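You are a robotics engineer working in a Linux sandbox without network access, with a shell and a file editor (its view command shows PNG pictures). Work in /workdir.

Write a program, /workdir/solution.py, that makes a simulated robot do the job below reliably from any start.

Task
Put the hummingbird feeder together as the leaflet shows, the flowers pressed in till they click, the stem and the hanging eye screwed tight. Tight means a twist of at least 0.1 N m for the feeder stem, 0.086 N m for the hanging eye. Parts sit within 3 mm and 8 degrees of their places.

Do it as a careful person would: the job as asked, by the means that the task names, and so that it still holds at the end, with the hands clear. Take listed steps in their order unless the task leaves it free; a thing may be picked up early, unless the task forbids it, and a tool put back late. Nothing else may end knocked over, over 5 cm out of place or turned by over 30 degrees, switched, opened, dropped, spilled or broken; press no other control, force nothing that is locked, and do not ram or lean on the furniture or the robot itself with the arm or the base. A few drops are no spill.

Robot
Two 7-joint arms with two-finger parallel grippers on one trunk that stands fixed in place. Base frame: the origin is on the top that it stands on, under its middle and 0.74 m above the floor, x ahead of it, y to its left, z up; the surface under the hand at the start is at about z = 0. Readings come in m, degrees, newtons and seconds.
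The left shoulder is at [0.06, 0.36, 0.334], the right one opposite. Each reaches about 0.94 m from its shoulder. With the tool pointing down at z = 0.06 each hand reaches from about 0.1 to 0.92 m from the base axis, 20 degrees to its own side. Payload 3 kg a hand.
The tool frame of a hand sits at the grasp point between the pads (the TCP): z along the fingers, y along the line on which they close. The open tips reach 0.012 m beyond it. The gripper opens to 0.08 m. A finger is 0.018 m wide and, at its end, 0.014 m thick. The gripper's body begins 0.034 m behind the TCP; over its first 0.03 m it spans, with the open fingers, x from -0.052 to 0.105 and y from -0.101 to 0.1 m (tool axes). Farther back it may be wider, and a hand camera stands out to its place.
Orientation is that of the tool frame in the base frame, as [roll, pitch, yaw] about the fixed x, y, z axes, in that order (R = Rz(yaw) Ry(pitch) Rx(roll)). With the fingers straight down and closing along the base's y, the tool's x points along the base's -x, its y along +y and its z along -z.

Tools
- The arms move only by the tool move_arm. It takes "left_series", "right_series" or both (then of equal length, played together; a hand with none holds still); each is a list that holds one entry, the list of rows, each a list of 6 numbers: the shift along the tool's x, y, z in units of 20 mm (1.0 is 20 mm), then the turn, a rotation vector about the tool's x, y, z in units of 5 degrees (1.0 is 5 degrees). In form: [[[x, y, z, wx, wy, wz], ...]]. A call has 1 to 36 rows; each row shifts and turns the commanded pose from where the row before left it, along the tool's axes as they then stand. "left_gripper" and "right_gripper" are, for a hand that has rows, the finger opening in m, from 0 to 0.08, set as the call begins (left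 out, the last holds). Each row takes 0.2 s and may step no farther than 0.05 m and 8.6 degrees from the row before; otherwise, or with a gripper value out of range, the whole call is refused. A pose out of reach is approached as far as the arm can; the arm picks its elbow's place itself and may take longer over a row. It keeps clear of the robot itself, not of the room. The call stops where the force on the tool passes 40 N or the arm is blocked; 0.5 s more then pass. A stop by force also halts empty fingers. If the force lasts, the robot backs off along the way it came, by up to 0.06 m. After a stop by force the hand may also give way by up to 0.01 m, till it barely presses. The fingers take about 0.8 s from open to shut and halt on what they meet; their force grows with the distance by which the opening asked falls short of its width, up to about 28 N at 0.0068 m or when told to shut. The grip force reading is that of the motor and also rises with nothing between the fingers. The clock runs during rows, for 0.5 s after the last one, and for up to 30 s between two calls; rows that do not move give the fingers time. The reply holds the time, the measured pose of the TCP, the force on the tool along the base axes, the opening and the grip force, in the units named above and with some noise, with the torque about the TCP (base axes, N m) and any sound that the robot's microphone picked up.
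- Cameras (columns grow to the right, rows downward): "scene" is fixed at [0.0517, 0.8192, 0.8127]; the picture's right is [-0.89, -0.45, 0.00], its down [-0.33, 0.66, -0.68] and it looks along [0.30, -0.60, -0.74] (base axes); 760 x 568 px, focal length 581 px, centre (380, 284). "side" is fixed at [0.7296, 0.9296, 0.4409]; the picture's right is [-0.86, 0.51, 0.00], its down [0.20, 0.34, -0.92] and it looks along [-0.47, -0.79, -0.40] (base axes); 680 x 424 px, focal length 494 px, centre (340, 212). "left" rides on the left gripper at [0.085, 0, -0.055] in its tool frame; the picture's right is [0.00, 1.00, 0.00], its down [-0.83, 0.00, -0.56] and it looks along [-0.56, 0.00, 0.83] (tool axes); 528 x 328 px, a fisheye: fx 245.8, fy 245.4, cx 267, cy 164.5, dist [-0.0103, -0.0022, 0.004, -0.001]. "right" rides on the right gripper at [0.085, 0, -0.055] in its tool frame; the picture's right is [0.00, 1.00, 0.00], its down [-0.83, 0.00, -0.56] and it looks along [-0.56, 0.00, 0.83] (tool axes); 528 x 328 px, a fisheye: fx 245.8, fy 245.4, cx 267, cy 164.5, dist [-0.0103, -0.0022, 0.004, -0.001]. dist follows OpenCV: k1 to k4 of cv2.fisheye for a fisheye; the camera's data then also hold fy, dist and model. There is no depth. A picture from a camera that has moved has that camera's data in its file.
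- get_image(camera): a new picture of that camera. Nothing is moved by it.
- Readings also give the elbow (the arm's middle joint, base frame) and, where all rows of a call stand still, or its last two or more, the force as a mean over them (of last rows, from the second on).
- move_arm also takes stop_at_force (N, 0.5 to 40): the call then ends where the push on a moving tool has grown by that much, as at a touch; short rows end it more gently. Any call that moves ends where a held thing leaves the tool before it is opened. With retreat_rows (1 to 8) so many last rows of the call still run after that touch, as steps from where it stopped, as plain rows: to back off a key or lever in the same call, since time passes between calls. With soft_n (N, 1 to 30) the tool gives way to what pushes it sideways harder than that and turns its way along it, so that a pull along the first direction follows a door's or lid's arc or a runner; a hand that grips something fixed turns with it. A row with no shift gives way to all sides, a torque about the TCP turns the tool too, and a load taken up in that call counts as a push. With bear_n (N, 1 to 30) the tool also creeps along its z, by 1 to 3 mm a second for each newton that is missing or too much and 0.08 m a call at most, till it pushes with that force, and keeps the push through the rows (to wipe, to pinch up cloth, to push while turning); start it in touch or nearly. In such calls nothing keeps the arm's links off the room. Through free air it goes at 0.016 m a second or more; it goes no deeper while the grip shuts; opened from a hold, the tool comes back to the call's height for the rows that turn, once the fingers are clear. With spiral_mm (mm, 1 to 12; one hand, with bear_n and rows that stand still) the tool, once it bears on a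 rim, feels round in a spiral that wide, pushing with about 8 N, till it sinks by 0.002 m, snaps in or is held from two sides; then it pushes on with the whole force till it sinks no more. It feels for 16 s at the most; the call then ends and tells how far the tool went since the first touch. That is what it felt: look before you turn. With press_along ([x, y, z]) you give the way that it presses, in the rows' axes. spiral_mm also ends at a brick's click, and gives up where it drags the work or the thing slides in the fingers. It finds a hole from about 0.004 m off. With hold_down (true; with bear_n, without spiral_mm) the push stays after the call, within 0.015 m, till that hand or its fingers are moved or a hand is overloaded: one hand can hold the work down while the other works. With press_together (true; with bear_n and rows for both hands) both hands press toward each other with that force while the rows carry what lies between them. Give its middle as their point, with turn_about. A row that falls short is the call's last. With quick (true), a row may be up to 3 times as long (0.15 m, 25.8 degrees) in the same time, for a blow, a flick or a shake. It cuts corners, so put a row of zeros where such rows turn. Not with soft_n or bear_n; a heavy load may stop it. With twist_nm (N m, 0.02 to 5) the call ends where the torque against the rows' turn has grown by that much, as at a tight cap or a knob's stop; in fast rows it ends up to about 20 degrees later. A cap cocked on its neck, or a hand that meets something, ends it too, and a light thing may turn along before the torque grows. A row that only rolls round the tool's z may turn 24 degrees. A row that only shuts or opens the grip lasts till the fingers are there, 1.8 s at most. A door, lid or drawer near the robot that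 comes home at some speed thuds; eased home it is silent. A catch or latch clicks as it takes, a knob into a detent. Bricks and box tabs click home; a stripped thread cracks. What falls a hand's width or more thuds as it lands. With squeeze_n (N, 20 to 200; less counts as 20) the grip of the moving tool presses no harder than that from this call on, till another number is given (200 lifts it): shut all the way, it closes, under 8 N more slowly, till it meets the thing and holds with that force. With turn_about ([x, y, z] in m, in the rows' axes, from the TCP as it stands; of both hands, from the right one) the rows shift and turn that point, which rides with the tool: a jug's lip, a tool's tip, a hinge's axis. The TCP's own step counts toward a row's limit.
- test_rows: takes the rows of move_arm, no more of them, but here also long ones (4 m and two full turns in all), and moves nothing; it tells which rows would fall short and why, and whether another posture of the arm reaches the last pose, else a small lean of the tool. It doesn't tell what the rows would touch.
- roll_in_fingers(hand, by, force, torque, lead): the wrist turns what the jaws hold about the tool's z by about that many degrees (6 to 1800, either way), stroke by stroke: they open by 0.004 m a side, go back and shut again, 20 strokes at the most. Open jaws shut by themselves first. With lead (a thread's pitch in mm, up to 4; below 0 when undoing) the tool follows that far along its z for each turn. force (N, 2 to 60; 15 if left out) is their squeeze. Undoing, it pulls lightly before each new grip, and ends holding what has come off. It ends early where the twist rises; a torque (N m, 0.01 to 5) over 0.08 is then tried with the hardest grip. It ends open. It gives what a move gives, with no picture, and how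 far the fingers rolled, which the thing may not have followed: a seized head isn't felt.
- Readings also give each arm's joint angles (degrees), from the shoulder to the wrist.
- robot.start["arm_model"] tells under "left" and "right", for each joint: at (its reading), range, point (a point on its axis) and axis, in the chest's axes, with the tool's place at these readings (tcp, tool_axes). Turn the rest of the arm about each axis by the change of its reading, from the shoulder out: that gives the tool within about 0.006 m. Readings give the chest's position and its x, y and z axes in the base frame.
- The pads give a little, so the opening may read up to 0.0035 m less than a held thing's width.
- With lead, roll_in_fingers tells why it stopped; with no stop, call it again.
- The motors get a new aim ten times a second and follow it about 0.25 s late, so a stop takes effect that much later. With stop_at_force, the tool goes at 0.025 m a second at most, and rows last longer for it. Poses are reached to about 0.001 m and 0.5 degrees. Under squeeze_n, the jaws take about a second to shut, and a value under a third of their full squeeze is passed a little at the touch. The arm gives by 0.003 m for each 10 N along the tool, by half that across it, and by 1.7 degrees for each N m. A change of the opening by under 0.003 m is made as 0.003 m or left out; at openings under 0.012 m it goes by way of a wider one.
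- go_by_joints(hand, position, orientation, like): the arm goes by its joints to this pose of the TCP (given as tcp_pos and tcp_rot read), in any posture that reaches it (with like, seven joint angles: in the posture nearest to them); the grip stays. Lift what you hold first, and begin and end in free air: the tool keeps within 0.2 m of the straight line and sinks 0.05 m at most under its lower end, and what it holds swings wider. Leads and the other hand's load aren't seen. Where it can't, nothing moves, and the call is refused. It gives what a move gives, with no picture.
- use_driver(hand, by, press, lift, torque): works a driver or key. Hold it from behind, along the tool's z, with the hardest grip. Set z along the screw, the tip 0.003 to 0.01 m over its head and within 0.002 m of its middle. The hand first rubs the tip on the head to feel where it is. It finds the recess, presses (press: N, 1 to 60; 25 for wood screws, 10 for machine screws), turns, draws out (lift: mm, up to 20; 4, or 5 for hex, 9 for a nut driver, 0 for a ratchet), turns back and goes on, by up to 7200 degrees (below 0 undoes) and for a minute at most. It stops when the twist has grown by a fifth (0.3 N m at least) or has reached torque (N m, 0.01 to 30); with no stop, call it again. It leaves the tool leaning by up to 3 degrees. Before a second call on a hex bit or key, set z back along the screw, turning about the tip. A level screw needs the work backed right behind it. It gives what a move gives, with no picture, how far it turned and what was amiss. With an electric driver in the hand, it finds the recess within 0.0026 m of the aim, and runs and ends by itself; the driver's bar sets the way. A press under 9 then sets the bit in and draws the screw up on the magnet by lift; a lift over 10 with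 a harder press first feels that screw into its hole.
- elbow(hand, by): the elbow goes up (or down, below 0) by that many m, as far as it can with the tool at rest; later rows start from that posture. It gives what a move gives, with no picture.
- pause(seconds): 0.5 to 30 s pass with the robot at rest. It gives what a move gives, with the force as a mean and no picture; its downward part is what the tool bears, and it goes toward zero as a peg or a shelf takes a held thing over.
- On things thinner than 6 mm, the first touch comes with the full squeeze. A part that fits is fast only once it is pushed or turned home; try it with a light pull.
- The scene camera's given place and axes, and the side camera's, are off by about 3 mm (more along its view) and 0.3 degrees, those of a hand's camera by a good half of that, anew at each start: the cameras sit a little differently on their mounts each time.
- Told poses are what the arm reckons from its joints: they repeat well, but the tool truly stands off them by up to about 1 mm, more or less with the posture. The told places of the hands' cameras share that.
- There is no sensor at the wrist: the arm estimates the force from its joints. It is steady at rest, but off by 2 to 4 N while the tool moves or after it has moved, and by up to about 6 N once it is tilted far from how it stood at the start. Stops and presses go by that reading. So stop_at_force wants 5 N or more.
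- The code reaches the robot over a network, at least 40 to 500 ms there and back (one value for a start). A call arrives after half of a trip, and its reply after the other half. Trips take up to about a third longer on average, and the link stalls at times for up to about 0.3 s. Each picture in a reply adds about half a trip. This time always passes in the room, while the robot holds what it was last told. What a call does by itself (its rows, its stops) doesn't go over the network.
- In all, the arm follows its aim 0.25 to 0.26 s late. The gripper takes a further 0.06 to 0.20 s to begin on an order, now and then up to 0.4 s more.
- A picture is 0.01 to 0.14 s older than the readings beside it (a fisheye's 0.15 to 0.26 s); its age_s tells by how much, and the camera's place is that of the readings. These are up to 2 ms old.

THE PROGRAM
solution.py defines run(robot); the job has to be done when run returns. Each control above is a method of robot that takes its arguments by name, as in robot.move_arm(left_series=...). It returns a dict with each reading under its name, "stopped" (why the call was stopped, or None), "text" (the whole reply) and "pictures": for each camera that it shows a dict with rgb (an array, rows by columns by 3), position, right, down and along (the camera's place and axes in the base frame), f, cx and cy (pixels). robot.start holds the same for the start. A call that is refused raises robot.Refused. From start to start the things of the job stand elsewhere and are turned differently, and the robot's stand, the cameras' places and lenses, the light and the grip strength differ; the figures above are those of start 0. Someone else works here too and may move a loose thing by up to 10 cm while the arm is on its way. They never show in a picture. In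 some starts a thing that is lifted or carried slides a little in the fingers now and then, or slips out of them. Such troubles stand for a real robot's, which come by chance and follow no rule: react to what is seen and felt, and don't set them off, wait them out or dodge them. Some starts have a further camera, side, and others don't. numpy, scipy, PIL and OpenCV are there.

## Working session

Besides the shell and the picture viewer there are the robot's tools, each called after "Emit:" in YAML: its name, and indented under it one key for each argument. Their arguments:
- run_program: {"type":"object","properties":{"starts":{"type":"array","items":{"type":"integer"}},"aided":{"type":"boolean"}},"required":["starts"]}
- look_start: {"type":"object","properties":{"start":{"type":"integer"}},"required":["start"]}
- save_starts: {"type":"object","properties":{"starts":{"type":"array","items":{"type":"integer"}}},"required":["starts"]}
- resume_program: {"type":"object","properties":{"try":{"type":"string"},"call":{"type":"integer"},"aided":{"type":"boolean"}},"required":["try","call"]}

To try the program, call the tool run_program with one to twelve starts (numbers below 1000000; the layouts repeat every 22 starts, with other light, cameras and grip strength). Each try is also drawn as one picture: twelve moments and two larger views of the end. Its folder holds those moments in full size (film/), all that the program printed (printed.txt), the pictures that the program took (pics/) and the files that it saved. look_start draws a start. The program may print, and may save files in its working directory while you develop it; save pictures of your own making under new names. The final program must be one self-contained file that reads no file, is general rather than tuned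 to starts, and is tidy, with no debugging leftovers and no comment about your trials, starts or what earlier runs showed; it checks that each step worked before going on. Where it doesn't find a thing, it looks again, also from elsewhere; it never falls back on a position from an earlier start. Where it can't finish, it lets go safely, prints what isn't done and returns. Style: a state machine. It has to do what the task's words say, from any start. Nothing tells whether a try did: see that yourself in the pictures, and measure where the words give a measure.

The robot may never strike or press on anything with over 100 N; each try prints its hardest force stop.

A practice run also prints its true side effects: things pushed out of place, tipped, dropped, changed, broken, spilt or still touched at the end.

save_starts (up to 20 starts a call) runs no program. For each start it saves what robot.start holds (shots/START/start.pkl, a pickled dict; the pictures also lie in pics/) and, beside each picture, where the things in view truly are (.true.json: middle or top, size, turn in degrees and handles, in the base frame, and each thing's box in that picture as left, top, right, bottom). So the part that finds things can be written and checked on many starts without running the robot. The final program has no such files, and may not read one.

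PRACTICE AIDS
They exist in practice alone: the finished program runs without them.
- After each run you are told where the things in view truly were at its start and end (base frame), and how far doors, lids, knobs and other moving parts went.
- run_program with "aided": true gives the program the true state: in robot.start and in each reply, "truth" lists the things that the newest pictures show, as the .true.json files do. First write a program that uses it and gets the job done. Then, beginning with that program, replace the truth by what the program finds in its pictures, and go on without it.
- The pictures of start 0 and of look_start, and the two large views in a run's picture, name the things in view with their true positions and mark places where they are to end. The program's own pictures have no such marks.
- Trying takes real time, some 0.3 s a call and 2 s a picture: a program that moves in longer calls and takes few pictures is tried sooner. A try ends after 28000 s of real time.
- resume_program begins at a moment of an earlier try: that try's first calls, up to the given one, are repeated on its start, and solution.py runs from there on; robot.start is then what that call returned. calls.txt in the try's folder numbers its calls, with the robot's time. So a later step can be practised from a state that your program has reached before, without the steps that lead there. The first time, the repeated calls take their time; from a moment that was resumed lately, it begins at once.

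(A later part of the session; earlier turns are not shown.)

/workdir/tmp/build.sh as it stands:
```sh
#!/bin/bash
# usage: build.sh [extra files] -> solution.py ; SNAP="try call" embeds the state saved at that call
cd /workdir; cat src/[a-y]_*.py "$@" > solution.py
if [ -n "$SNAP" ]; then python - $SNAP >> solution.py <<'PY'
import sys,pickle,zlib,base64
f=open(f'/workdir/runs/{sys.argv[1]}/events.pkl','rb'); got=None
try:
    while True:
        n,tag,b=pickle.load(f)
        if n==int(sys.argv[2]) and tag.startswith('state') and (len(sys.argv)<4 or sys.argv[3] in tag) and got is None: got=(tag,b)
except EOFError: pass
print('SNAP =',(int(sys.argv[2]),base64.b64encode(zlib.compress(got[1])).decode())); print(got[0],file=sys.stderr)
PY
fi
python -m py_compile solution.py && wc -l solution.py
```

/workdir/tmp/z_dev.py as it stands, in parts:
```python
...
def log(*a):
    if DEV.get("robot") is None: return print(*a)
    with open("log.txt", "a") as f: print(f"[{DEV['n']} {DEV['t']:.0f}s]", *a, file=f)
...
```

Emit:
run_program:
  starts: [400,401,402,403,404,409,413,414]
  aided: true

```text
start 400: the program ran to its end; ended at 1293 s after 698 calls; force stops 0; side effects: none; picture: runs/046_start400/film.png
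truly, at the start (base frame, m): feeder basin middle [0.34, 0.201, 0.032], turned -91.0 degrees; feeder cover middle [0.114, 0.521, 0.011], turned -167.0 degrees; perch middle [0.515, -0.002, 0.009], turned 67.0 degrees; perch middle [0.376, -0.284, 0.009], turned 108.0 degrees; perch middle [0.542, -0.219, 0.009], turned -48.0 degrees; perch middle [0.192, -0.082, 0.009], turned 88.0 degrees; rain guard middle [0.404, 0.436, 0.024], turned -15.0 degrees; bead middle [0.177, 0.648, 0.009], turned -60.0 degrees; ant moat middle [0.351, 0.674, 0.015], turned 59.0 degrees; feeding flower middle [0.195, -0.19, 0.012], turned -155.0 degrees; feeding flower middle [0.296, 0.054, 0.012], turned -153.0 degrees; feeding flower middle [0.413, 0.057, 0.012], turned -141.0 degrees; feeding flower middle [0.483, -0.111, 0.012], turned -125.0 degrees; feeder stem middle [0.408, -0.068, 0.081], turned -90.0 degrees; hanging eye middle [0.484, 0.57, 0.012], turned -27.0 degrees; leaflet middle [0.675, 0.182, 0.133], turned -92.0 degrees
truly, at the end (base frame, m): feeder basin middle [0.34, 0.202, 0.032], turned -91.0 degrees; feeder cover middle [0.114, 0.521, 0.011], turned -167.0 degrees; perch middle [0.338, 0.098, 0.028], turned -91.0 degrees; perch middle [0.236, 0.204, 0.028], turned 179.0 degrees; perch middle [0.323, 0.199, 0.018], turned -52.0 degrees; perch middle [0.443, 0.2, 0.028], turned -1.0 degrees; rain guard middle [0.404, 0.436, 0.024], turned -15.0 degrees; bead middle [0.177, 0.648, 0.009], turned -60.0 degrees; ant moat middle [0.351, 0.674, 0.015], turned 59.0 degrees; feeding flower middle [0.195, -0.19, 0.012], turned -155.0 degrees; feeding flower middle [0.296, 0.054, 0.012], turned -153.0 degrees; feeding flower middle [0.413, 0.057, 0.012], turned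 -141.0 degrees; feeding flower middle [0.483, -0.111, 0.012], turned -125.0 degrees; feeder stem middle [0.408, -0.068, 0.081], turned -90.0 degrees; hanging eye middle [0.484, 0.57, 0.012], turned -27.0 degrees; short herb box middle [0.407, -0.887, 0.086], turned -90.0 degrees
Not done: 1 x perch
Not done: 1 x feeder cover
Not done: 4 x feeding flower
Not done: 1 x feeder stem
Not done: 1 x rain guard
Not done: 1 x bead
Not done: 1 x ant moat
Not done: 1 x hanging eye
The last setback: the left arm has no way for its next move
seated 3 t 1293 cpu 196 ['159 align: the perch has left the fingers', '188 inspect: the left arm has no way for its next move', '188 inspect: the left arm has no way for its next move', '257 inspect: the left arm has no way for its next move', '285 inspect: the left arm has no way for its next move'] 23

start 401: the program ran to its end; ended at 2554 s after 1680 calls; force stops 0; side effects: none; picture: runs/046_start401/film.png
truly, at the start (base frame, m): feeder basin middle [0.354, 0.107, 0.032], turned -174.0 degrees; feeder cover middle [0.292, 0.314, 0.011], turned 91.0 degrees; perch middle [0.338, -0.113, 0.026], turned -90.0 degrees; perch middle [0.501, -0.105, 0.009], turned -59.0 degrees; perch middle [0.417, -0.056, 0.021], turned -42.0 degrees; perch middle [0.24, -0.367, 0.009], turned -29.0 degrees; rain guard middle [0.486, 0.324, 0.024], turned -95.0 degrees; bead middle [0.513, 0.181, 0.009], turned -173.0 degrees; ant moat middle [0.533, 0.511, 0.015], turned 17.0 degrees; feeding flower middle [0.199, -0.212, 0.012], turned 119.0 degrees; feeding flower middle [0.316, -0.385, 0.012], turned 34.0 degrees; feeding flower middle [0.484, -0.203, 0.012], turned -74.0 degrees; feeding flower middle [0.217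, -0.045, 0.012], turned 38.0 degrees; feeder stem middle [0.408, -0.168, 0.081], turned -90.0 degrees; hanging eye middle [0.218, 0.427, 0.012], turned -153.0 degrees; leaflet middle [0.66, 0.017, 0.133], turned -87.0 degrees
truly, at the end (base frame, m): feeder basin middle [0.356, 0.107, 0.032], turned -174.0 degrees; feeder cover middle [0.355, 0.106, 0.045], turned 97.0 degrees; perch middle [0.367, 0.004, 0.028], turned -84.0 degrees; perch middle [0.253, 0.095, 0.028], turned -174.0 degrees; perch middle [0.459, 0.118, 0.028], turned 6.0 degrees; perch middle [0.344, 0.21, 0.028], turned 96.0 degrees; rain guard middle [0.355, 0.106, 0.126], turned 169.0 degrees; bead middle [0.424, 0.164, 0.012], turned -149.0 degrees; ant moat middle [0.533, 0.511, 0.015], turned 17.0 degrees; feeding flower middle [0.303, 0.1, 0.044], turned -164.0 degrees; feeding flower middle [0.349, 0.159, 0.044], turned 167.0 degrees; feeding flower middle [0.361, 0.054, 0.044], turned -15.0 degrees; feeding flower middle [0.408, 0.113, 0.044], turned -40.0 degrees; feeder stem middle [0.356, 0.107, 0.131], turned 96.0 degrees; hanging eye middle [0.218, 0.427, 0.012], turned -153.0 degrees
Not done: 1 x bead
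Not done: 1 x ant moat
Not done: 1 x hanging eye
The last setback: no bead is to be seen
seated 11 t 2554 cpu 301 ['171 put_down: the right arm has no way for its next move', '171 put_down: the right arm has no way for its next move', '278 fetch: the feeder cover has left the fingers', '318 fetch: the fingers missed the feeder cover', '368 align: the feeder cover has left the fingers'] 22

start 402: the program ran to its end; ended at 3832 s after 1982 calls; force stops 0; side effects: none; picture: runs/046_start402/film.png
truly, at the start (base frame, m): feeder basin middle [0.292, 0.135, 0.032], turned 106.0 degrees; feeder cover middle [0.475, 0.651, 0.011], turned 29.0 degrees; perch middle [0.491, 0.127, 0.009], turned 127.0 degrees; perch middle [0.528, -0.177, 0.009], turned -3.0 degrees; perch middle [0.097, -0.208, 0.009], turned 57.0 degrees; perch middle [0.369, -0.29, 0.025], turned 78.0 degrees; rain guard middle [0.385, 0.403, 0.024], turned -69.0 degrees; bead middle [0.689, 0.419, 0.009], turned 174.0 degrees; ant moat middle [0.21, 0.561, 0.015], turned 123.0 degrees; feeding flower middle [0.177, -0.191, 0.012], turned 57.0 degrees; feeding flower middle [0.212, -0.077, 0.012], turned 99.0 degrees; feeding flower middle [0.166, -0.074, 0.012], turned 86.0 degrees; feeding flower middle [0.217, -0.117, 0.012], turned -42.0 degrees; feeder stem middle [0.408, -0.118, 0.081], turned -90.0 degrees; hanging eye middle [0.493, 0.273, 0.012], turned 70.0 degrees; leaflet middle [0.657, 0.072, 0.133], turned -87.0 degrees
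truly, at the end (base frame, m): feeder basin middle [0.293, 0.143, 0.032], turned 106.0 degrees; feeder cover middle [0.293, 0.143, 0.045], turned 105.0 degrees; perch middle [0.393, 0.171, 0.028], turned 15.0 degrees; perch middle [0.321, 0.043, 0.028], turned -75.0 degrees; perch middle [0.193, 0.115, 0.028], turned -164.0 degrees; perch middle [0.265, 0.243, 0.028], turned 106.0 degrees; rain guard middle [0.293, 0.143, 0.126], turned -108.0 degrees; bead middle [0.689, 0.419, 0.009], turned 174.0 degrees; ant moat middle [0.21, 0.561, 0.015], turned 123.0 degrees; feeding flower middle [0.242, 0.129, 0.044], turned 167.0 degrees; feeding flower middle [0.344, 0.157, 0.044], turned -155.0 degrees; feeding flower middle [0.307, 0.092, 0.044], turned -5.0 degrees; feeding flower middle [0.279, 0.194, 0.044], turned -85.0 degrees; feeder stem middle [0.293, 0.143, 0.131], turned 51.0 degrees; hanging eye middle [0.493, 0.273, 0.012], turned 75.0 degrees
Not done: 1 x rain guard
Not done: 1 x bead
Not done: 1 x ant moat
Not done: 1 x hanging eye
The last setback: no rain guard is to be seen
seated 10 t 3832 cpu 403 ['225 align: the feeder cover has left the fingers', '419 align: the feeding flower has left the fingers', '799 align: the rain guard has left the fingers', '848 choose: no rain guard is to be seen', '897 choose: no rain guard is to be seen'] 27

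start 403: the program ran to its end; ended at 1597 s after 829 calls; force stops 0; side effects: none; picture: runs/046_start403/film.png
truly, at the start (base frame, m): feeder basin middle [0.325, 0.15, 0.032], turned -90.0 degrees; feeder cover middle [0.293, 0.368, 0.011], turned 81.0 degrees; perch middle [0.153, 0.049, 0.009], turned 74.0 degrees; perch middle [0.489, 0.123, 0.009], turned -132.0 degrees; perch middle [0.205, -0.298, 0.009], turned 11.0 degrees; perch middle [0.153, -0.094, 0.009], turned 162.0 degrees; rain guard middle [0.479, 0.4, 0.024], turned -97.0 degrees; bead middle [0.548, 0.528, 0.009], turned 137.0 degrees; ant moat middle [0.232, 0.591, 0.015], turned 17.0 degrees; feeding flower middle [0.174, 0.117, 0.012], turned -95.0 degrees; feeding flower middle [0.302, -0.143, 0.03], turned -87.0 degrees; feeding flower middle [0.436, -0.014, 0.012], turned -8.0 degrees; feeding flower middle [0.192, -0.201, 0.012], turned 3.0 degrees; feeder stem middle [0.445, -0.136, 0.081], turned -87.0 degrees; hanging eye middle [0.365, 0.53, 0.012], turned 175.0 degrees; leaflet middle [0.674, 0.11, 0.133], turned -90.0 degrees
truly, at the end (base frame, m): feeder basin middle [0.325, 0.154, 0.032], turned -90.0 degrees; feeder cover middle [0.293, 0.368, 0.011], turned 81.0 degrees; perch middle [0.428, 0.155, 0.028], turned 0.0 degrees; perch middle [0.325, 0.258, 0.028], turned 90.0 degrees; perch middle [0.302, 0.129, 0.018], turned 84.0 degrees; perch middle [0.222, 0.155, 0.028], turned 178.0 degrees; rain guard middle [0.479, 0.4, 0.024], turned -97.0 degrees; bead middle [0.548, 0.528, 0.009], turned 137.0 degrees; ant moat middle [0.232, 0.591, 0.015], turned 17.0 degrees; feeding flower middle [0.174, 0.117, 0.012], turned -95.0 degrees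; feeding flower middle [0.302, -0.143, 0.03], turned -87.0 degrees; feeding flower middle [0.436, -0.014, 0.012], turned -8.0 degrees; feeding flower middle [0.192, -0.201, 0.012], turned 3.0 degrees; feeder stem middle [0.445, -0.136, 0.081], turned -87.0 degrees; hanging eye middle [0.365, 0.53, 0.012], turned 175.0 degrees
Not done: 1 x perch
Not done: 1 x feeder cover
Not done: 4 x feeding flower
Not done: 1 x feeder stem
Not done: 1 x rain guard
Not done: 1 x bead
Not done: 1 x ant moat
Not done: 1 x hanging eye
The last setback: the left arm has no way for its next move
seated 3 t 1597 cpu 212 ['46 align: the perch has left the fingers', '125 fetch: the fingers missed the perch', '410 inspect: the left arm has no way for its next move', '410 inspect: the left arm has no way for its next move', '437 inspect: the left arm has no way for its next move'] 21

start 404: the program ran to its end; ended at 2771 s after 1494 calls; force stops 0; side effects: none; picture: runs/046_start404/film.png
truly, at the start (base frame, m): feeder basin middle [0.289, -0.047, 0.032], turned -94.0 degrees; feeder cover middle [0.119, 0.193, 0.011], turned 142.0 degrees; perch middle [0.09, -0.148, 0.009], turned 160.0 degrees; perch middle [0.477, -0.02, 0.009], turned 20.0 degrees; perch middle [0.023, -0.139, 0.009], turned 58.0 degrees; perch middle [0.503, -0.378, 0.009], turned -43.0 degrees; rain guard middle [0.371, 0.175, 0.024], turned -51.0 degrees; bead middle [0.337, 0.41, 0.009], turned 106.0 degrees; ant moat middle [0.245, 0.425, 0.015], turned -8.0 degrees; feeding flower middle [0.121, -0.065, 0.012], turned -126.0 degrees; feeding flower middle [0.397, -0.238, 0.014], turned -100.0 degrees; feeding flower middle [0.312, -0.191, 0.012], turned -179.0 degrees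; feeding flower middle [0.311, -0.516, 0.012], turned 162.0 degrees; feeder stem middle [0.358, -0.318, 0.081], turned -90.0 degrees; hanging eye middle [0.418, 0.321, 0.012], turned -92.0 degrees; leaflet middle [0.633, -0.1, 0.133], turned -90.0 degrees
truly, at the end (base frame, m): feeder basin middle [0.289, -0.047, 0.032], turned -94.0 degrees; feeder cover middle [0.233, 0.05, 0.038], turned 180.0 degrees; perch middle [0.186, -0.041, 0.028], turned 176.0 degrees; perch middle [0.392, -0.054, 0.028], turned -4.0 degrees; perch middle [0.296, 0.056, 0.028], turned 85.0 degrees; perch middle [0.283, -0.151, 0.028], turned -94.0 degrees; rain guard middle [0.371, 0.175, 0.024], turned -51.0 degrees; bead middle [0.337, 0.41, 0.009], turned 106.0 degrees; ant moat middle [0.245, 0.425, 0.015], turned -8.0 degrees; feeding flower middle [0.099, -0.039, 0.012], turned -126.0 degrees; feeding flower middle [0.397, -0.238, 0.014], turned -100.0 degrees; feeding flower middle [0.312, -0.191, 0.012], turned -179.0 degrees; feeding flower middle [0.311, -0.516, 0.012], turned 162.0 degrees; feeder stem middle [0.358, -0.318, 0.081], turned -90.0 degrees; hanging eye middle [0.418, 0.321, 0.012], turned -92.0 degrees; drying block middle [0.285, -0.355, 0.013], turned -90.0 degrees
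Not done: 1 x perch
Not done: 1 x feeder cover
Not done: 4 x feeding flower
Not done: 1 x feeder stem
Not done: 1 x rain guard
Not done: 1 x bead
Not done: 1 x ant moat
Not done: 1 x hanging eye
The last setback: no perch is to be seen
seated 3 t 2771 cpu 496 ['88 align: the perch has left the fingers', '211 fetch: the left arm has no way for its next move', '393 align: the feeder cover has left the fingers', '452 choose: no perch is to be seen', '492 choose: no perch is to be seen'] 26

start 409: the program ran to its end; ended at 3933 s after 2062 calls; force stops 0; side effects: none; picture: runs/046_start409/film.png
truly, at the start (base frame, m): feeder basin middle [0.212, 0.053, 0.032], turned 75.0 degrees; feeder cover middle [0.284, 0.281, 0.011], turned 177.0 degrees; perch middle [0.449, 0.026, 0.009], turned 168.0 degrees; perch middle [0.491, -0.282, 0.014], turned 133.0 degrees; perch middle [0.315, -0.452, 0.014], turned 157.0 degrees; perch middle [0.523, -0.191, 0.009], turned -54.0 degrees; rain guard middle [0.452, 0.242, 0.024], turned 91.0 degrees; bead middle [0.343, 0.517, 0.009], turned 107.0 degrees; ant moat middle [0.63, 0.365, 0.015], turned 176.0 degrees; feeding flower middle [0.397, -0.077, 0.012], turned -15.0 degrees; feeding flower middle [0.196, -0.316, 0.012], turned 113.0 degrees; feeding flower middle [0.398, -0.022, 0.012], turned 156.0 degrees; feeding flower middle [0.473, -0.435, 0.012], turned -81.0 degrees; feeder stem middle [0.431, -0.241, 0.081], turned -86.0 degrees; hanging eye middle [0.565, 0.267, 0.012], turned -88.0 degrees; leaflet middle [0.677, 0.013, 0.133], turned -88.0 degrees
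truly, at the end (base frame, m): feeder basin middle [0.213, 0.061, 0.032], turned 75.0 degrees; feeder cover middle [0.213, 0.062, 0.045], turned -104.0 degrees; perch middle [0.187, -0.039, 0.028], turned -105.0 degrees; perch middle [0.314, 0.034, 0.028], turned -16.0 degrees; perch middle [0.113, 0.088, 0.028], turned 165.0 degrees; perch middle [0.241, 0.161, 0.028], turned 75.0 degrees; rain guard middle [0.29, -0.013, 0.051], turned 159.0 degrees; bead middle [0.343, 0.517, 0.009], turned 107.0 degrees; ant moat middle [0.63, 0.365, 0.015], turned 176.0 degrees; feeding flower middle [0.2, 0.01, 0.044], turned 26.0 degrees; feeding flower middle [0.226, 0.113, 0.044], turned 86.0 degrees; feeding flower middle [0.265, 0.049, 0.044], turned 116.0 degrees; feeding flower middle [0.162, 0.075, 0.044], turned 114.0 degrees; feeder stem middle [0.213, 0.061, 0.131], turned -14.0 degrees; hanging eye middle [0.565, 0.267, 0.012], turned -88.0 degrees
Not done: 1 x perch
Not done: 1 x rain guard
Not done: 1 x bead
Not done: 1 x ant moat
Not done: 1 x hanging eye
The last setback: no perch is to be seen
seated 9 t 3933 cpu 434 ['101 fetch: the perch has left the fingers', '593 put_down: the feeding flower has left the fingers', '871 align: the rain guard has left the fingers', '931 choose: no perch is to be seen', '979 choose: no perch is to be seen'] 26

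start 413: the program ran to its end; ended at 1799 s after 1316 calls; force stops 0; side effects: none; picture: runs/046_start413/film.png
truly, at the start (base frame, m): feeder basin middle [0.342, 0.072, 0.032], turned -91.0 degrees; feeder cover middle [0.365, 0.3, 0.011], turned -173.0 degrees; perch middle [0.492, -0.195, 0.009], turned -88.0 degrees; perch middle [0.35, -0.438, 0.009], turned -73.0 degrees; perch middle [0.477, -0.026, 0.009], turned 160.0 degrees; perch middle [0.338, -0.317, 0.026], turned -90.0 degrees; rain guard middle [0.596, 0.379, 0.024], turned 82.0 degrees; bead middle [0.258, 0.594, 0.009], turned 122.0 degrees; ant moat middle [0.354, 0.438, 0.015], turned 15.0 degrees; feeding flower middle [0.452, -0.244, 0.012], turned 93.0 degrees; feeding flower middle [0.232, -0.372, 0.012], turned -136.0 degrees; feeding flower middle [0.2, -0.049, 0.012], turned -62.0 degrees; feeding flower middle [0.214, -0.128, 0.012], turned -39.0 degrees; feeder stem middle [0.408, -0.168, 0.081], turned -90.0 degrees; hanging eye middle [0.282, 0.497, 0.012], turned -121.0 degrees; leaflet middle [0.654, 0.032, 0.133], turned -94.0 degrees
truly, at the end (base frame, m): feeder basin middle [0.347, 0.079, 0.032], turned -92.0 degrees; feeder cover middle [0.347, 0.078, 0.045], turned 88.0 degrees; perch middle [0.344, -0.025, 0.028], turned -92.0 degrees; perch middle [0.35, 0.182, 0.028], turned 88.0 degrees; perch middle [0.243, 0.082, 0.028], turned 178.0 degrees; perch middle [0.451, 0.076, 0.028], turned -2.0 degrees; rain guard middle [0.347, 0.078, 0.126], turned 172.0 degrees; bead middle [0.347, 0.079, 0.159], turned -102.0 degrees; ant moat middle [0.347, 0.079, 0.183], turned -40.0 degrees; feeding flower middle [0.348, 0.131, 0.044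], turned 160.0 degrees; feeding flower middle [0.294, 0.08, 0.044], turned -173.0 degrees; feeding flower middle [0.4, 0.077, 0.044], turned -31.0 degrees; feeding flower middle [0.345, 0.025, 0.044], turned -61.0 degrees; feeder stem middle [0.347, 0.079, 0.131], turned -4.0 degrees; hanging eye middle [0.347, 0.079, 0.218], turned -172.0 degrees
seated 14 t 1799 cpu 177 ['231 align: the feeder cover has left the fingers', '527 align: the feeder stem has left the fingers', '747 fetch: the rain guard has left the fingers', '798 align: the rain guard has left the fingers', '899 align: the bead has left the fingers'] 6

start 414: the program ran to its end; ended at 1774 s after 1272 calls; force stops 0; side effects: none; picture: runs/046_start414/film.png
truly, at the start (base frame, m): feeder basin middle [0.335, -0.224, 0.032], turned -92.0 degrees; feeder cover middle [0.217, 0.064, 0.011], turned 43.0 degrees; perch middle [0.499, -0.376, 0.009], turned 167.0 degrees; perch middle [0.534, -0.151, 0.009], turned 32.0 degrees; perch middle [0.112, -0.63, 0.009], turned 27.0 degrees; perch middle [0.325, -0.727, 0.009], turned -61.0 degrees; rain guard middle [0.43, 0.043, 0.024], turned -105.0 degrees; bead middle [0.516, 0.217, 0.009], turned 24.0 degrees; ant moat middle [0.294, 0.236, 0.015], turned 20.0 degrees; feeding flower middle [0.19, -0.255, 0.012], turned 106.0 degrees; feeding flower middle [0.214, -0.463, 0.012], turned -77.0 degrees; feeding flower middle [0.504, -0.469, 0.012], turned -154.0 degrees; feeding flower middle [0.458, -0.578, 0.012], turned -11.0 degrees; feeder stem middle [0.416, -0.473, 0.081], turned -92.0 degrees; hanging eye middle [0.433, -0.082, 0.012], turned -163.0 degrees; leaflet middle [0.668, -0.215, 0.133], turned -89.0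 degrees
truly, at the end (base frame, m): feeder basin middle [0.34, -0.237, 0.032], turned -92.0 degrees; feeder cover middle [0.34, -0.238, 0.045], turned -2.0 degrees; perch middle [0.236, -0.234, 0.028], turned 178.0 degrees; perch middle [0.444, -0.24, 0.028], turned -2.0 degrees; perch middle [0.343, -0.134, 0.028], turned 88.0 degrees; perch middle [0.337, -0.341, 0.028], turned -92.0 degrees; rain guard middle [0.34, -0.237, 0.126], turned 175.0 degrees; bead middle [0.34, -0.238, 0.159], turned -99.0 degrees; ant moat middle [0.34, -0.238, 0.183], turned -21.0 degrees; feeding flower middle [0.342, -0.185, 0.044], turned 161.0 degrees; feeding flower middle [0.338, -0.291, 0.044], turned -61.0 degrees; feeding flower middle [0.393, -0.24, 0.044], turned -113.0 degrees; feeding flower middle [0.287, -0.236, 0.044], turned 7.0 degrees; feeder stem middle [0.34, -0.237, 0.131], turned -7.0 degrees; hanging eye middle [0.34, -0.237, 0.218], turned 164.0 degrees; drying block middle [0.342, -0.508, 0.013], turned -92.0 degrees
seated 14 t 1774 cpu 160 ['247 align: the feeder cover has left the fingers', '467 choose: no feeding flower is to be seen', '738 align: the rain guard has left the fingers', '808 review: the arms find no place to look from', '863 align: the bead has left the fingers'] 6
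```

```bash
cd /workdir && tmp/build.sh && cp solution.py tmp/final_after_044.py && cp -r src tmp/src_045
for s in 400 401 402 403 404 409 413 414; do echo == $s; grep -A1 "DROP" runs/046_start$s/log.txt | grep -v "^--" | cut -c1-170; done
```

```text
3090 solution.py
== 400
[155 268s] DROP perch [0.35 0.17 0.27] tilt 17
[159 274s] LANDED [([0.339, 0.098, 0.028], 2), ([0.376, -0.284, 0.009], 36), ([0.323, 0.199, 0.018], 90), ([0.444, 0.2, 0.028], 3)]
== 401
[364 566s] DROP feeder cover [0.26 0.22 0.12] tilt 1
[368 570s] LANDED [([0.265, 0.23, 0.03], 15)]
[505 785s] DROP feeding flower [0.33 0.03 0.08] tilt 0
[509 790s] LANDED [([0.199, -0.212, 0.012], 0), ([0.316, -0.385, 0.012], 0), ([0.484, -0.203, 0.012], 0), ([0.349, -0.015, 0.013], 124)]
[1103 1651s] DROP rain guard [0.48 0.28 0.11] tilt 2
[1107 1656s] LANDED [([0.484, 0.278, 0.024], 0)]
[1223 1831s] DROP bead [0.43 0.16 0.24] tilt 4
[1227 1836s] LANDED [([0.424, 0.164, 0.012], 57)]
== 402
[221 403s] DROP feeder cover [0.49 0.36 0.1 ] tilt 2
[225 408s] LANDED [([0.499, 0.363, 0.02], 7)]
[415 778s] DROP feeding flower [ 0.22 -0.03  0.07] tilt 2
[419 784s] LANDED [([0.177, -0.191, 0.012], 0), ([0.342, 0.149, 0.044], 0), ([0.19, -0.033, 0.012], 180), ([0.209, -0.118, 0.012], 35)]
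[795 1449s] DROP rain guard [0.29 0.14 0.27] tilt 0
[799 1455s] LANDED [([0.293, 0.143, 0.126], 0)]
== 403
[42 78s] DROP perch [0.47 0.14 0.08] tilt 31
[46 83s] LANDED [([0.153, 0.049, 0.009], 36), ([0.404, 0.032, 0.014], 157), ([0.205, -0.298, 0.009], 36), ([0.153, -0.094, 0.009], 36)]
== 404
[84 136s] DROP perch [ 0.18 -0.1   0.08] tilt 32
[88 141s] LANDED [([0.1, -0.053, 0.014], 90), ([0.392, -0.054, 0.028], 2), ([0.023, -0.139, 0.009], 36), ([0.503, -0.378, 0.009], 36)]
[389 628s] DROP feeder cover [0.26 0.03 0.12] tilt 4
[393 632s] LANDED [([0.233, 0.05, 0.038], 21)]
== 409
[589 1076s] DROP feeding flower [ 0.48 -0.1   0.3 ] tilt 121
[593 1082s] LANDED [([0.203, 0.002, 0.044], 0), ([0.227, 0.105, 0.044], 0), ([0.267, 0.042, 0.044], 0), ([0.46, -0.121, 0.012], 180)]
[867 1558s] DROP rain guard [0.3  0.09 0.26] tilt 4
[871 1563s] LANDED [([0.29, -0.013, 0.051], 25)]
== 413
[227 321s] DROP feeder cover [0.36 0.17 0.1 ] tilt 1
[231 325s] LANDED [([0.434, 0.201, 0.029], 13)]
[523 732s] DROP feeder stem [ 0.39 -0.04  0.1 ] tilt 1
[527 737s] LANDED [([0.385, -0.038, 0.075], 0)]
[794 1092s] DROP rain guard [0.47 0.15 0.25] tilt 0
[798 1096s] LANDED [([0.482, 0.139, 0.041], 15)]
[895 1240s] DROP bead [0.32 0.56 0.09] tilt 1
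[899 1246s] LANDED [([0.317, 0.557, 0.097], 0)]
== 414
[243 344s] DROP feeder cover [ 0.33 -0.12  0.1 ] tilt 1
[247 349s] LANDED [([0.255, -0.068, 0.028], 13)]
[734 1038s] DROP rain guard [ 0.44 -0.09  0.21] tilt 4
[738 1042s] LANDED [([0.427, -0.09, 0.024], 0)]
[859 1220s] DROP bead [0.53 0.12 0.17] tilt 1
[863 1226s] LANDED [([0.529, 0.121, 0.009], 0)]
[956 1352s] DROP ant moat [ 0.42 -0.06  0.22] tilt 18
[960 1357s] LANDED [([0.478, 0.036, 0.015], 180)]
```

```bash
cd /workdir && cat src/h_find.py
```

```text
# --------------------------------------------------------------------------------------------
# Finding things in the pictures
# --------------------------------------------------------------------------------------------

CELL = 0.004
TABLE_HALF = 0.65
FLAT = (20, 20, 0.3, 0.1, 0.1, 15)


class Chart:
    """What several views show on a level over the table, as a map with x down and y across."""

    def __init__(self, views, blockers=(), low=(-0.08, -1.0), high=(0.84, 1.0)):
        self.views = views
        self.xy = np.stack(np.meshgrid(*(np.arange(a, b, CELL) for a, b in zip(low, high)),
                                       indexing="ij"), axis=-1)
        self.open = [view.open_to_table(blockers) for view in views]
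        self.valid = np.ones(self.xy.shape[:2], bool)

    def points(self, z):
        return np.dstack([self.xy, np.broadcast_to(z, self.valid.shape)])

    def map(self, cue, z, thinnest=1):
        """The cue on that level; lines thinner than so many pixels are left out."""
        points, total, weights = self.points(z), 0.0, 0.03
        for view, open_sight in zip(self.views, self.open):
            image = cv2.morphologyEx(view.cue(cue), cv2.MORPH_OPEN, np.ones((thinnest, thinnest)))
            uv, rays = view.project(points), unit(points - view.eye)
            weight = sample(open_sight, uv) * view.inside(uv) * rays[..., 2] ** 6
            total, weights = total + weight * sample(image, uv), weights + weight
        return (total / weights * self.valid).astype(np.float32)

    def covered(self, shape, T, z, margin):
        return shape.distance(apply(inv(T), self.points(z))) < margin

    def area(self, image, middle, radius):
        """How many mm² of the map are filled within the radius."""
        return image[np.linalg.norm(self.xy - middle[:2], axis=2) < radius].sum() * (CELL / MM) ** 2

    def spots(self, image, z, radius, least=110):
        """The middles of the patches in the map that have at least so many mm²."""
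        image, points = ramp(image, 0.4, 0.8), self.points(z)
        found = []
        while True:
            smooth = cv2.GaussianBlur(image, (0, 0), 0.4 * radius / CELL)
            middle = points[np.unravel_index(np.argmax(smooth), smooth.shape)]
            for _ in range(3):
                if self.area(image, middle, radius) < least:
                    return found
                near = np.linalg.norm(self.xy - middle[:2], axis=2) < radius
                middle = np.average(points[near], axis=0, weights=image[near])
            image[np.linalg.norm(self.xy - middle[:2], axis=2) < radius + CELL] = 0
            found.append(middle)

    def best_match(self, image, *zones):
        """Where the map agrees best with zones of (weight, test of the offsets x and y in mm)."""
        x, y = np.mgrid[-70:71, -70:71] * CELL / MM
        kernel = sum(weight * test(x, y) / test(x, y).sum() for weight, test in zones)
        score = cv2.filter2D(image, -1, kernel, borderType=cv2.BORDER_CONSTANT)
        best = np.unravel_index(np.argmax(score), score.shape)
        return self.xy[best], score[best]


def ring(inner, outer):
    return lambda x, y: (np.hypot(x, y) >= inner) & (np.hypot(x, y) < outer)


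def strip(near, far, inner, outer):
    return lambda x, y: (x >= near) & (x < far) & (np.abs(y) >= inner) & (np.abs(y) < outer)


def nearest_views(views, point, count=3):
    seeing = [view for view in views if view.seen(point[None])[0]]
    return sorted(seeing, key=lambda view: np.linalg.norm(view.eye - point))[:count]


def best_fit(shape, guesses, views, blockers=(), sigma=FLAT):
    views = nearest_views(views, apply(guesses[0], shape.middle)) or views
    fits = [refine([Fit(shape, T, sigma)], views, blockers, slack=1) for T in guesses]
    return max(fits, key=lambda fit: fit.support)


def table_ends(chart):
    """The y at which the robot's own table ends on either side."""
    rows = (chart.xy[:, 0, 0] > 0.1) & (chart.xy[:, 0, 0] < 0.68)
    ys, wood = chart.xy[0, :, 1], chart.map("wood", 0)[rows].mean(axis=0)
    middles, band = np.arange(-0.3, 0.3, CELL)[:, None], np.arange(CELL, 0.05, CELL)
    drops = sum(side * np.interp(middles + way * (TABLE_HALF - side * band), ys, wood)
                for way, side in product((-1, 1), repeat=2))
    middle = middles[np.argmax(drops.sum(axis=1)), 0]
    return middle - TABLE_HALF, middle + TABLE_HALF


def find_leaflet(chart):
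    far = chart.xy[..., 0] > 0.4
    xy, score = chart.best_match(
        chart.map("pale", 0.005) * far, (1, strip(5, 60, 0, 210)), (-0.7, strip(-35, -5, 0, 210)),
        (-0.3, strip(0, 40, 225, 275)))
    if score > 0.4:
        return best_fit(LEAFLET, [pose((*xy, 0)) @ turn(2, a) for a in (-4, 0, 4)], chart.views)
    return None


def find_block(chart):
    green = chart.map("green", BLOCK_TOP * MM) > 0.5
    labels, _ = ndimage.label(ndimage.binary_opening(green, iterations=2))
    sizes = np.bincount(labels.ravel())[1:]
    if sizes.max(initial=0) * CELL ** 2 < 0.02:
        return None
    xy, (a, b), yaw = cv2.minAreaRect(chart.xy[labels == np.argmax(sizes) + 1].astype(np.float32))
    return best_fit(BLOCK, [pose((*xy, 0)) @ turn(2, yaw + 90 * (a > b))], chart.views)


def find_basin(chart):
    """The open basin; the four sockets tell how it is turned."""
    pale = chart.map("pale", SOCKET_TOP * MM)
    red = cv2.dilate(chart.map("red", GUARD_TOP * MM), np.ones((7, 7)))
    xy, score = chart.best_match(pale - 2 * red, (0.3, ring(0, 25)), (0.7, ring(25, 70)),
                                 (-1, ring(80, 105)))
    if score < 0.3:
        return None
    image = pale + chart.map("red", SOCKET_TOP * MM)
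    x, y = np.moveaxis((chart.xy - xy) / MM, 2, 0)
    sockets = np.sum((image * np.exp(4j * np.arctan2(y, x)))[ring(83, 99)(x, y)])
    yaw = np.degrees(np.angle(sockets)) / 4
    return best_fit(BASIN, [pose((*xy, 0)) @ turn(2, yaw + a) for a in (-4, 4)], chart.views).T


def perch_marks(yaw):
    def test(x, y):
        off = np.radians(wrap(heading((x, y)) - yaw, 90))
        out, across = np.hypot(x, y) * np.cos(off), np.hypot(x, y) * np.abs(np.sin(off))
        return (out > 84) & (out < 124) & (across < np.where(out > 116, 22, 5))
    return test


def find_covered_basin(chart):
    """Roughly where the basin stands, by the four perches that stick out all round."""
    red = chart.map("red", 0.036)
    xy, score, yaw = max(((*chart.best_match(red, (1, perch_marks(yaw)), (-1, ring(84, 135))), yaw)
                          for yaw in range(0, 90, 4)), key=lambda match: match[1])
    return pose((*xy, 0)) @ turn(2, yaw) if score > 0.15 else None


def find_cover(chart):
    xy, score = chart.best_match(chart.map("red", COVER_PLATE * MM), (1, ring(0, 74)),
                                 (-0.5, ring(80, 100)))
    return best_fit(COVER, [pose((*xy, 0))], chart.views) if score > 0.5 else None


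def find_guard(chart, blockers):
    red, pale = chart.map("red", 0.043), chart.map("pale", 0.012)
    xy, score = chart.best_match(red + 0.5 * cv2.blur(pale, (25, 25)) * (red > 0.3),
                                 (1, ring(0, 14)), (-1, ring(20, 40)))
    return best_fit(GUARD, [pose((*xy, 0))], chart.views, blockers) if score > 0.5 else None


def find_standing_stem(chart, ground, blockers):
    """The stem shows at the same spot on all the levels of its height, and its shaft is brass
    from wherever it is seen."""
    image = np.mean([cv2.dilate(chart.map("brass", z), np.ones((2, 2)))
                     for z in np.arange(0.04, 0.125, 0.012)], axis=0)
    image, fits = cv2.blur(image, (2, 2)), []
    for _ in range(3):
        xy = chart.xy[np.unravel_index(np.argmax(image), image.shape)]
        image[np.linalg.norm(chart.xy - xy, axis=2) < 0.02] = 0
        fit = best_fit(STEM, [pose((*xy, min(ground(xy), SOCKET_FLOOR * MM)))], chart.views,
                       blockers, (20, 20, 1, 2, 2, 1))
        shaft = apply(fit.T, np.outer(np.arange(40, 90, 3) * MM, UP))
        fit.score = np.mean(np.concatenate([[0.0], *(
            sample(view.cue("brass"), view.project(shaft)[None])[0][view.seen(shaft, blockers)]
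            for view in chart.views)]))
        fits.append(fit)
    fit = max(fits, key=lambda fit: fit.score)
    return fit if fit.score > 0.5 else None


def find_lying_stem(chart, ground, blockers):
    def along(yaw, inner, outer):
        c, s = turn(2, yaw)[:2, 0]
        return lambda x, y: strip(-75, 75, inner, outer)(c * x + s * y, c * y - s * x)

    brass = chart.map("brass", ground(chart.xy) + 0.011)
    xy, score, yaw = max(((*chart.best_match(brass, (1, along(yaw, 0, 5)), (-1, along(yaw, 16, 26))),
                           yaw) for yaw in range(0, 180, 5)), key=lambda match: match[1])
    guesses = [pose((*xy, ground(xy) + 0.011)) @ turn(2, yaw + flip) @ turn(1, 92)
               @ shift(z=slide) @ pose(-STEM.middle) for flip in (0, 180) for slide in (0, 0.012)]
    fit = best_fit(STEM, guesses, chart.views, blockers, (20, 20, 5, 5, 5, 15))
    return fit if score > 0.35 and fit.support > 0.3 else None


class Patch:
    """The pixels round a point, on a square grid across the line of sight: what speaks for the
    part being there (up to 1) and what against (down to -1)."""

    def __init__(self, view, centre, wanted, cell, half, blockers):
        self.view, self.blockers, self.cell = view, blockers, cell
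        self.axes = frame(centre, centre - view.eye, view.camera[:3, 1])[:3, :3]
        self.distance = np.linalg.norm(centre - view.eye)
        grid = np.mgrid[-half:half, -half:half].reshape(2, -1).T + 0.5
        self.points = centre + grid * cell @ self.axes[:, :2].T
        uv = view.project(self.points)
        self.colour = sample(view.cue(wanted.cue), uv[None])[0]
        alike = [(shape, T) for shape, T in blockers if shape.colour == wanted.colour]
        telling = view.seen(view.eye + 2 * (self.points - view.eye) * 0.6, alike)
        against = np.where(view.seen(self.points, blockers), 1.0, 0.15)
        self.evidence = np.where(telling, self.colour - (1 - self.colour) * against, -0.1)

    def rate(self, shape, T):
        """The evidence within the visible outline in mm², and that outline's area."""
        eye = apply(inv(T), self.view.eye)
        rays = apply(inv(T), self.points) - eye
        depth = np.min([solid.entry(eye, rays) for solid in shape.solids], axis=0)
        met = np.flatnonzero(np.isfinite(depth))
        hits = apply(T, eye + rays[met] * depth[met, None] * 0.995)
        met = met[self.view.seen(hits, self.blockers)]
        return np.array([self.evidence[met].sum(), len(met)]) * (self.cell / MM) ** 2


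def hole_contrast(shape, T, views, blockers=(), most=1):
    """From -1 where the holes that should show are missing to 1 where they are plainly dark."""
    contrasts = []
    for view in views:
        for cue, points, outward in shape.contours(apply(inv(T), view.eye))[1:]:
            points, outward = apply(T, points), outward @ T[:3, :3].T
            seen = view.seen(points, blockers)
            if seen.sum() > 4:
                inner, outer = (sample(view.cue(cue), view.project(
                    points[seen] + side * 1.5 * MM * outward[seen])[None]) for side in (-1, 1))
                contrasts.append(np.clip(np.mean(inner - outer) / 0.2 - 1, -1, most))
    return np.mean(contrasts) if contrasts else 0.0


def rough_poses(part, centre, views, blockers, ground, count):
    """The poses whose outlines match the colour near this point best, as different as can be."""
    half, play = 16, 7
    number = np.arange(len(part.turns))
    total, rows, aims = np.zeros(len(number)), [], []
    for view in views:
        patch = Patch(view, centre, part.shape, part.cell, half + play, blockers)
        p = part.dots @ (np.swapaxes(part.turns, 1, 2) @ patch.axes.astype(np.float32))
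        cells = p[..., :2] / (part.cell * (1 + p[..., 2:] / patch.distance)) * 0.95 + half
        cells = np.clip(cells.astype(int), 0, 2 * half - 1)
        outline = np.zeros((len(number), 4 * half * half), np.float32)
        outline[number[:, None], cells[..., 0] * 2 * half + cells[..., 1]] = 1
        windows = np.lib.stride_tricks.sliding_window_view(
            patch.evidence.reshape(2 * (half + play), -1).astype(np.float32), (2 * half,) * 2)
        scores = outline @ windows.reshape(-1, 4 * half * half).T
        total += scores.max(axis=1)
        rows += list(patch.axes.T[:2])
        aims += list((np.array(np.divmod(scores.argmax(axis=1), 2 * play + 1)) - play) * part.cell)
    lowest = (part.turns[:, 2] @ (part.shape.corners - part.shape.middle).T).min(axis=1)
    rows, aims = np.array(rows + [0.25 * UP]), np.array(aims + [0.25 * (ground - lowest - centre[2])])
    offsets = np.linalg.lstsq(rows, aims, rcond=None)[0]
    total -= 2 * np.minimum(np.sum((rows @ offsets - aims) ** 2, axis=0) / part.cell ** 2, 9)
    found = []
    for _ in range(count):
        best = np.argmax(total)
        if np.isinf(total[best]):
            break
        R = part.turns[best].astype(float)
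        found.append(pose(centre + offsets[:, best] - R @ part.shape.middle,
                          Rotation.from_matrix(R).as_matrix()))
        alike = angle(part.turns[:, :, 2], R[:, 2]) < 25
        if part.period > 90:
            alike &= np.abs(wrap(angle(part.turns[:, :, 0], R[:, 0]), part.period)) < 25
        total[alike] = -np.inf
    return found


def appraise(fit, part, views, blockers):
    """Gives the fit its score, by which it compares with others, and its share of true colour."""
    centre = apply(fit.T, part.shape.middle)
    rates = np.array([Patch(view, centre, part.shape, part.cell / 2, 32, blockers).rate(
        part.shape, fit.T) for view in views])
    fit.purities = rates[:, 0] / np.maximum(rates[:, 1], 1)
    fit.score = (rates[:, 0].mean() * (0.5 + 0.5 * fit.support)
                 + 30 * hole_contrast(part.shape, fit.T, views, blockers))
    return fit


def find_pose(part, centre, views, blockers, ground, former=()):
    """The best pose of this part near the point, however it lies."""
    guesses = rough_poses(part, centre, views, blockers, ground, 5)
    if len(part.twists):
        T = refine([Fit(part.shape, guesses[0])], views, blockers).T
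        about = pose(part.shape.middle)
        guesses = sorted((T @ about @ twist @ inv(about) for twist in part.twists),
                         key=lambda T: -hole_contrast(part.shape, T, views, blockers, 9))[:2]
    fits = [refine([Fit(part.shape, T, (8, 8, 8, 20, 20, 20))], views, blockers, (5, 5, 3, 3, 2, 2))
            for T in [*guesses, *former]]
    return max((appraise(fit, part, views, blockers) for fit in fits), key=lambda fit: fit.score)
```

```bash
cd /workdir && cat > tmp/t72.py <<'E'
import re,glob,numpy as np
for d in sorted(glob.glob('/workdir/runs/0[34]*_start*')):
    r=int(d.split('/')[-1][:3])
    if r<30: continue
    try: M=[l for l in open(d+'/moves.txt') if l[0].isdigit()]; Lg=open(d+'/log.txt').read(); T={int(l.split()[0]):float(l.split()[2]) for l in open(d+'/texts.txt') if re.match(r'\d+ t: ',l)}
    except Exception as e: continue
    for m in re.finditer(r'\[(\d+) \d+s\] (\w+) SETBACK the (.*) has left the fingers',Lg):
        n=int(m[1])
        if re.search(r'\[%d \d+s\] LANDED'%n,Lg): continue
        i=next((k for k,l in enumerate(M) if int(l.split()[0])>=n),None)
        if i is None: continue
        hand=M[i].split()[2]
        own=[l for l in M[:i+1] if l.split()[2]==hand and ' gap ' in l]
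        j=max(k for k,l in enumerate(own) if "_gripper': 0.0" in l and re.search(r"_gripper': 0.0[,}]",l))
        P=lambda l:np.array(re.search(r'\} \[([^\]]*)\]',l)[1].split(),float).round().astype(int)
        t=lambda l:T[int(l.split()[0])]
        print(d.split('/')[-1][:3],d[-3:],m[2][:5],m[3][-6:],own[-1].split()[1][:4],'moves since shut',len(own)-1-j,'dt %.1f..%.1f'%(t(own[-2])-t(own[j]),t(own[-1])-t(own[j])),P(own[-2]),'->',P(own[-1]),'stop' if 'left the tool' in own[-1] else '')
E
python tmp/t72.py
```

```text
030 rt0 FETCH  cover move moves since shut 1 dt 0.0..1.5 [222 371  23] -> [222 371  94] stop
030 rt0 FETCH flower move moves since shut 1 dt 0.0..1.3 [424  -7  26] -> [424  -7  96] stop
030 rt0 HAND_ ng eye go_b moves since shut 2 dt 1.4..4.5 [556 453  84] -> [570 416 109] stop
030 t10 FETCH r stem move moves since shut 1 dt 0.0..1.3 [ 445 -370  131] -> [ 445 -370  202] stop
030 t11 FETCH perch move moves since shut 1 dt 0.0..1.6 [ 562 -575   30] -> [ 562 -575  100] stop
030 t12 FETCH r stem move moves since shut 1 dt 0.0..1.5 [ 560 -609  126] -> [ 559 -609  196] stop
031 t11 FETCH flower move moves since shut 1 dt 0.0..1.5 [ 202 -602   19] -> [ 202 -602   88] stop
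031 t13 PUT_D perch go_b moves since shut 2 dt 1.1..4.3 [ 489 -273  107] -> [ 528 -108  198] stop
031 t19 FETCH perch move moves since shut 1 dt 0.0..1.2 [ 100 -199   24] -> [ 100 -199   94] stop
031 t19 PUT_D perch go_b moves since shut 2 dt 1.1..5.5 [200 208 101] -> [200 118 103] stop
031 t19 RAKE r stem go_b moves since shut 2 dt 1.9..6.6 [ 406 -205  201] -> [ 317 -346  197] stop
031 rt9 SURVE ng eye go_b moves since shut 12 dt 45.2..49.5 [331 224 275] -> [348 580 370] stop
033 114 ALIGN ng eye go_b moves since shut 1 dt 0.0..10.8 [502   0 389] -> [437  99 340] stop
033 131 FETCH perch move moves since shut 1 dt 0.0..1.3 [ 463 -315   28] -> [ 462 -315   98] stop
033 131 HAND_ ng eye go_b moves since shut 2 dt 1.2..4.5 [348 610  85] -> [368 589  93] stop
035 220 SURVE  cover go_b moves since shut 4 dt 10.6..13.4 [220 370 149] -> [450  67 284] 
035 220 FETCH r stem move moves since shut 1 dt 0.0..1.4 [ 560 -311  126] -> [ 560 -311  196] stop
035 220 PUT_D r stem go_b moves since shut 7 dt 20.0..24.6 [ 249 -233  177] -> [ 556 -367  286] stop
035 220 HAND_ ng eye go_b moves since shut 2 dt 1.1..4.5 [497 482  87] -> [553 385 154] stop
035 231 FETCH r stem move moves since shut 1 dt 0.0..1.3 [ 408 -468  133] -> [ 408 -468  202] stop
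036 313 ALIGN t moat go_b moves since shut 2 dt 1.2..4.1 [533 510  88] -> [535 361 152] stop
036 318 FETCH perch move moves since shut 1 dt 0.0..1.5 [ 203 -466   22] -> [ 203 -466   86] stop
040 341 FETCH ng eye move moves since shut 1 dt 0.0..1.2 [460 287  16] -> [459 288  86] stop
040 342 PUT_D perch go_b moves since shut 2 dt 1.2..3.3 [ 187 -477   86] -> [ 376 -488   83] 
040 342 FETCH ng eye move moves since shut 1 dt 0.0..1.4 [426 159  16] -> [426 160  86] stop
043 352 PUT_D  cover go_b moves since shut 3 dt 2.2..5.0 [221 372  94] -> [493  37 372] 
043 352 ALIGN t moat go_b moves since shut 5 dt 6.4..9.7 [347 465 267] -> [211 126 267] 
043 362 ALIGN perch go_b moves since shut 4 dt 7.3..9.2 [ 205 -636  370] -> [ 291 -582  315] stop
043 362 FETCH r stem move moves since shut 2 dt 1.0..2.8 [230 180 134] -> [230 180 197] stop
043 364 FETCH r stem move moves since shut 2 dt 1.0..2.4 [ 560 -669  134] -> [ 560 -669  196] stop
043 364 PUT_D r stem go_b moves since shut 3 dt 2.4..6.8 [ 560 -671  196] -> [ 561 -638  196] stop
043 365 PUT_D flower go_b moves since shut 3 dt 1.9..2.5 [397 -77  96] -> [397 -77  96] stop
043 365 HAND_ flower go_b moves since shut 3 dt 1.8..9.7 [449  20  95] -> [456  20 136] stop
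043 365 FETCH r stem move moves since shut 2 dt 0.9..2.1 [ 431 -240  140] -> [ 432 -240  202] stop
043 374 PUT_D  cover go_b moves since shut 3 dt 2.4..3.2 [220 371  94] -> [221 371  94] stop
043 374 HAND_ ng eye go_b moves since shut 3 dt 2.1..5.8 [557 452  85] -> [567 310 156] stop
043 374 PUT_D ng eye go_b moves since shut 3 dt 2.0..8.4 [496 338  86] -> [448  63 176] stop
044 385 FETCH perch move moves since shut 1 dt 0.0..1.2 [ 476 -426   24] -> [ 476 -426   85] 
044 390 INSER flower move moves since shut 4 dt 6.6..8.4 [287 131  72] -> [287 131  56] 
045 374 ALIGN  guard go_b moves since shut 2 dt 1.2..4.5 [412 346 115] -> [342 180 273] stop
046 401 FETCH  cover move moves since shut 1 dt 0.0..1.5 [294 314  31] -> [294 314  93] stop
046 401 FETCH  cover move moves since shut 1 dt 0.0..1.2 [263 230  48] -> [263 230 110] stop
046 409 FETCH perch move moves since shut 1 dt 0.0..1.7 [501  33  38] -> [501  32 101] stop
046 413 FETCH  guard move moves since shut 1 dt 0.0..1.3 [597 381  53] -> [597 381 115] stop
046 413 FETCH t moat move moves since shut 1 dt 0.0..1.4 [356 438  28] -> [355 438  91] stop
```

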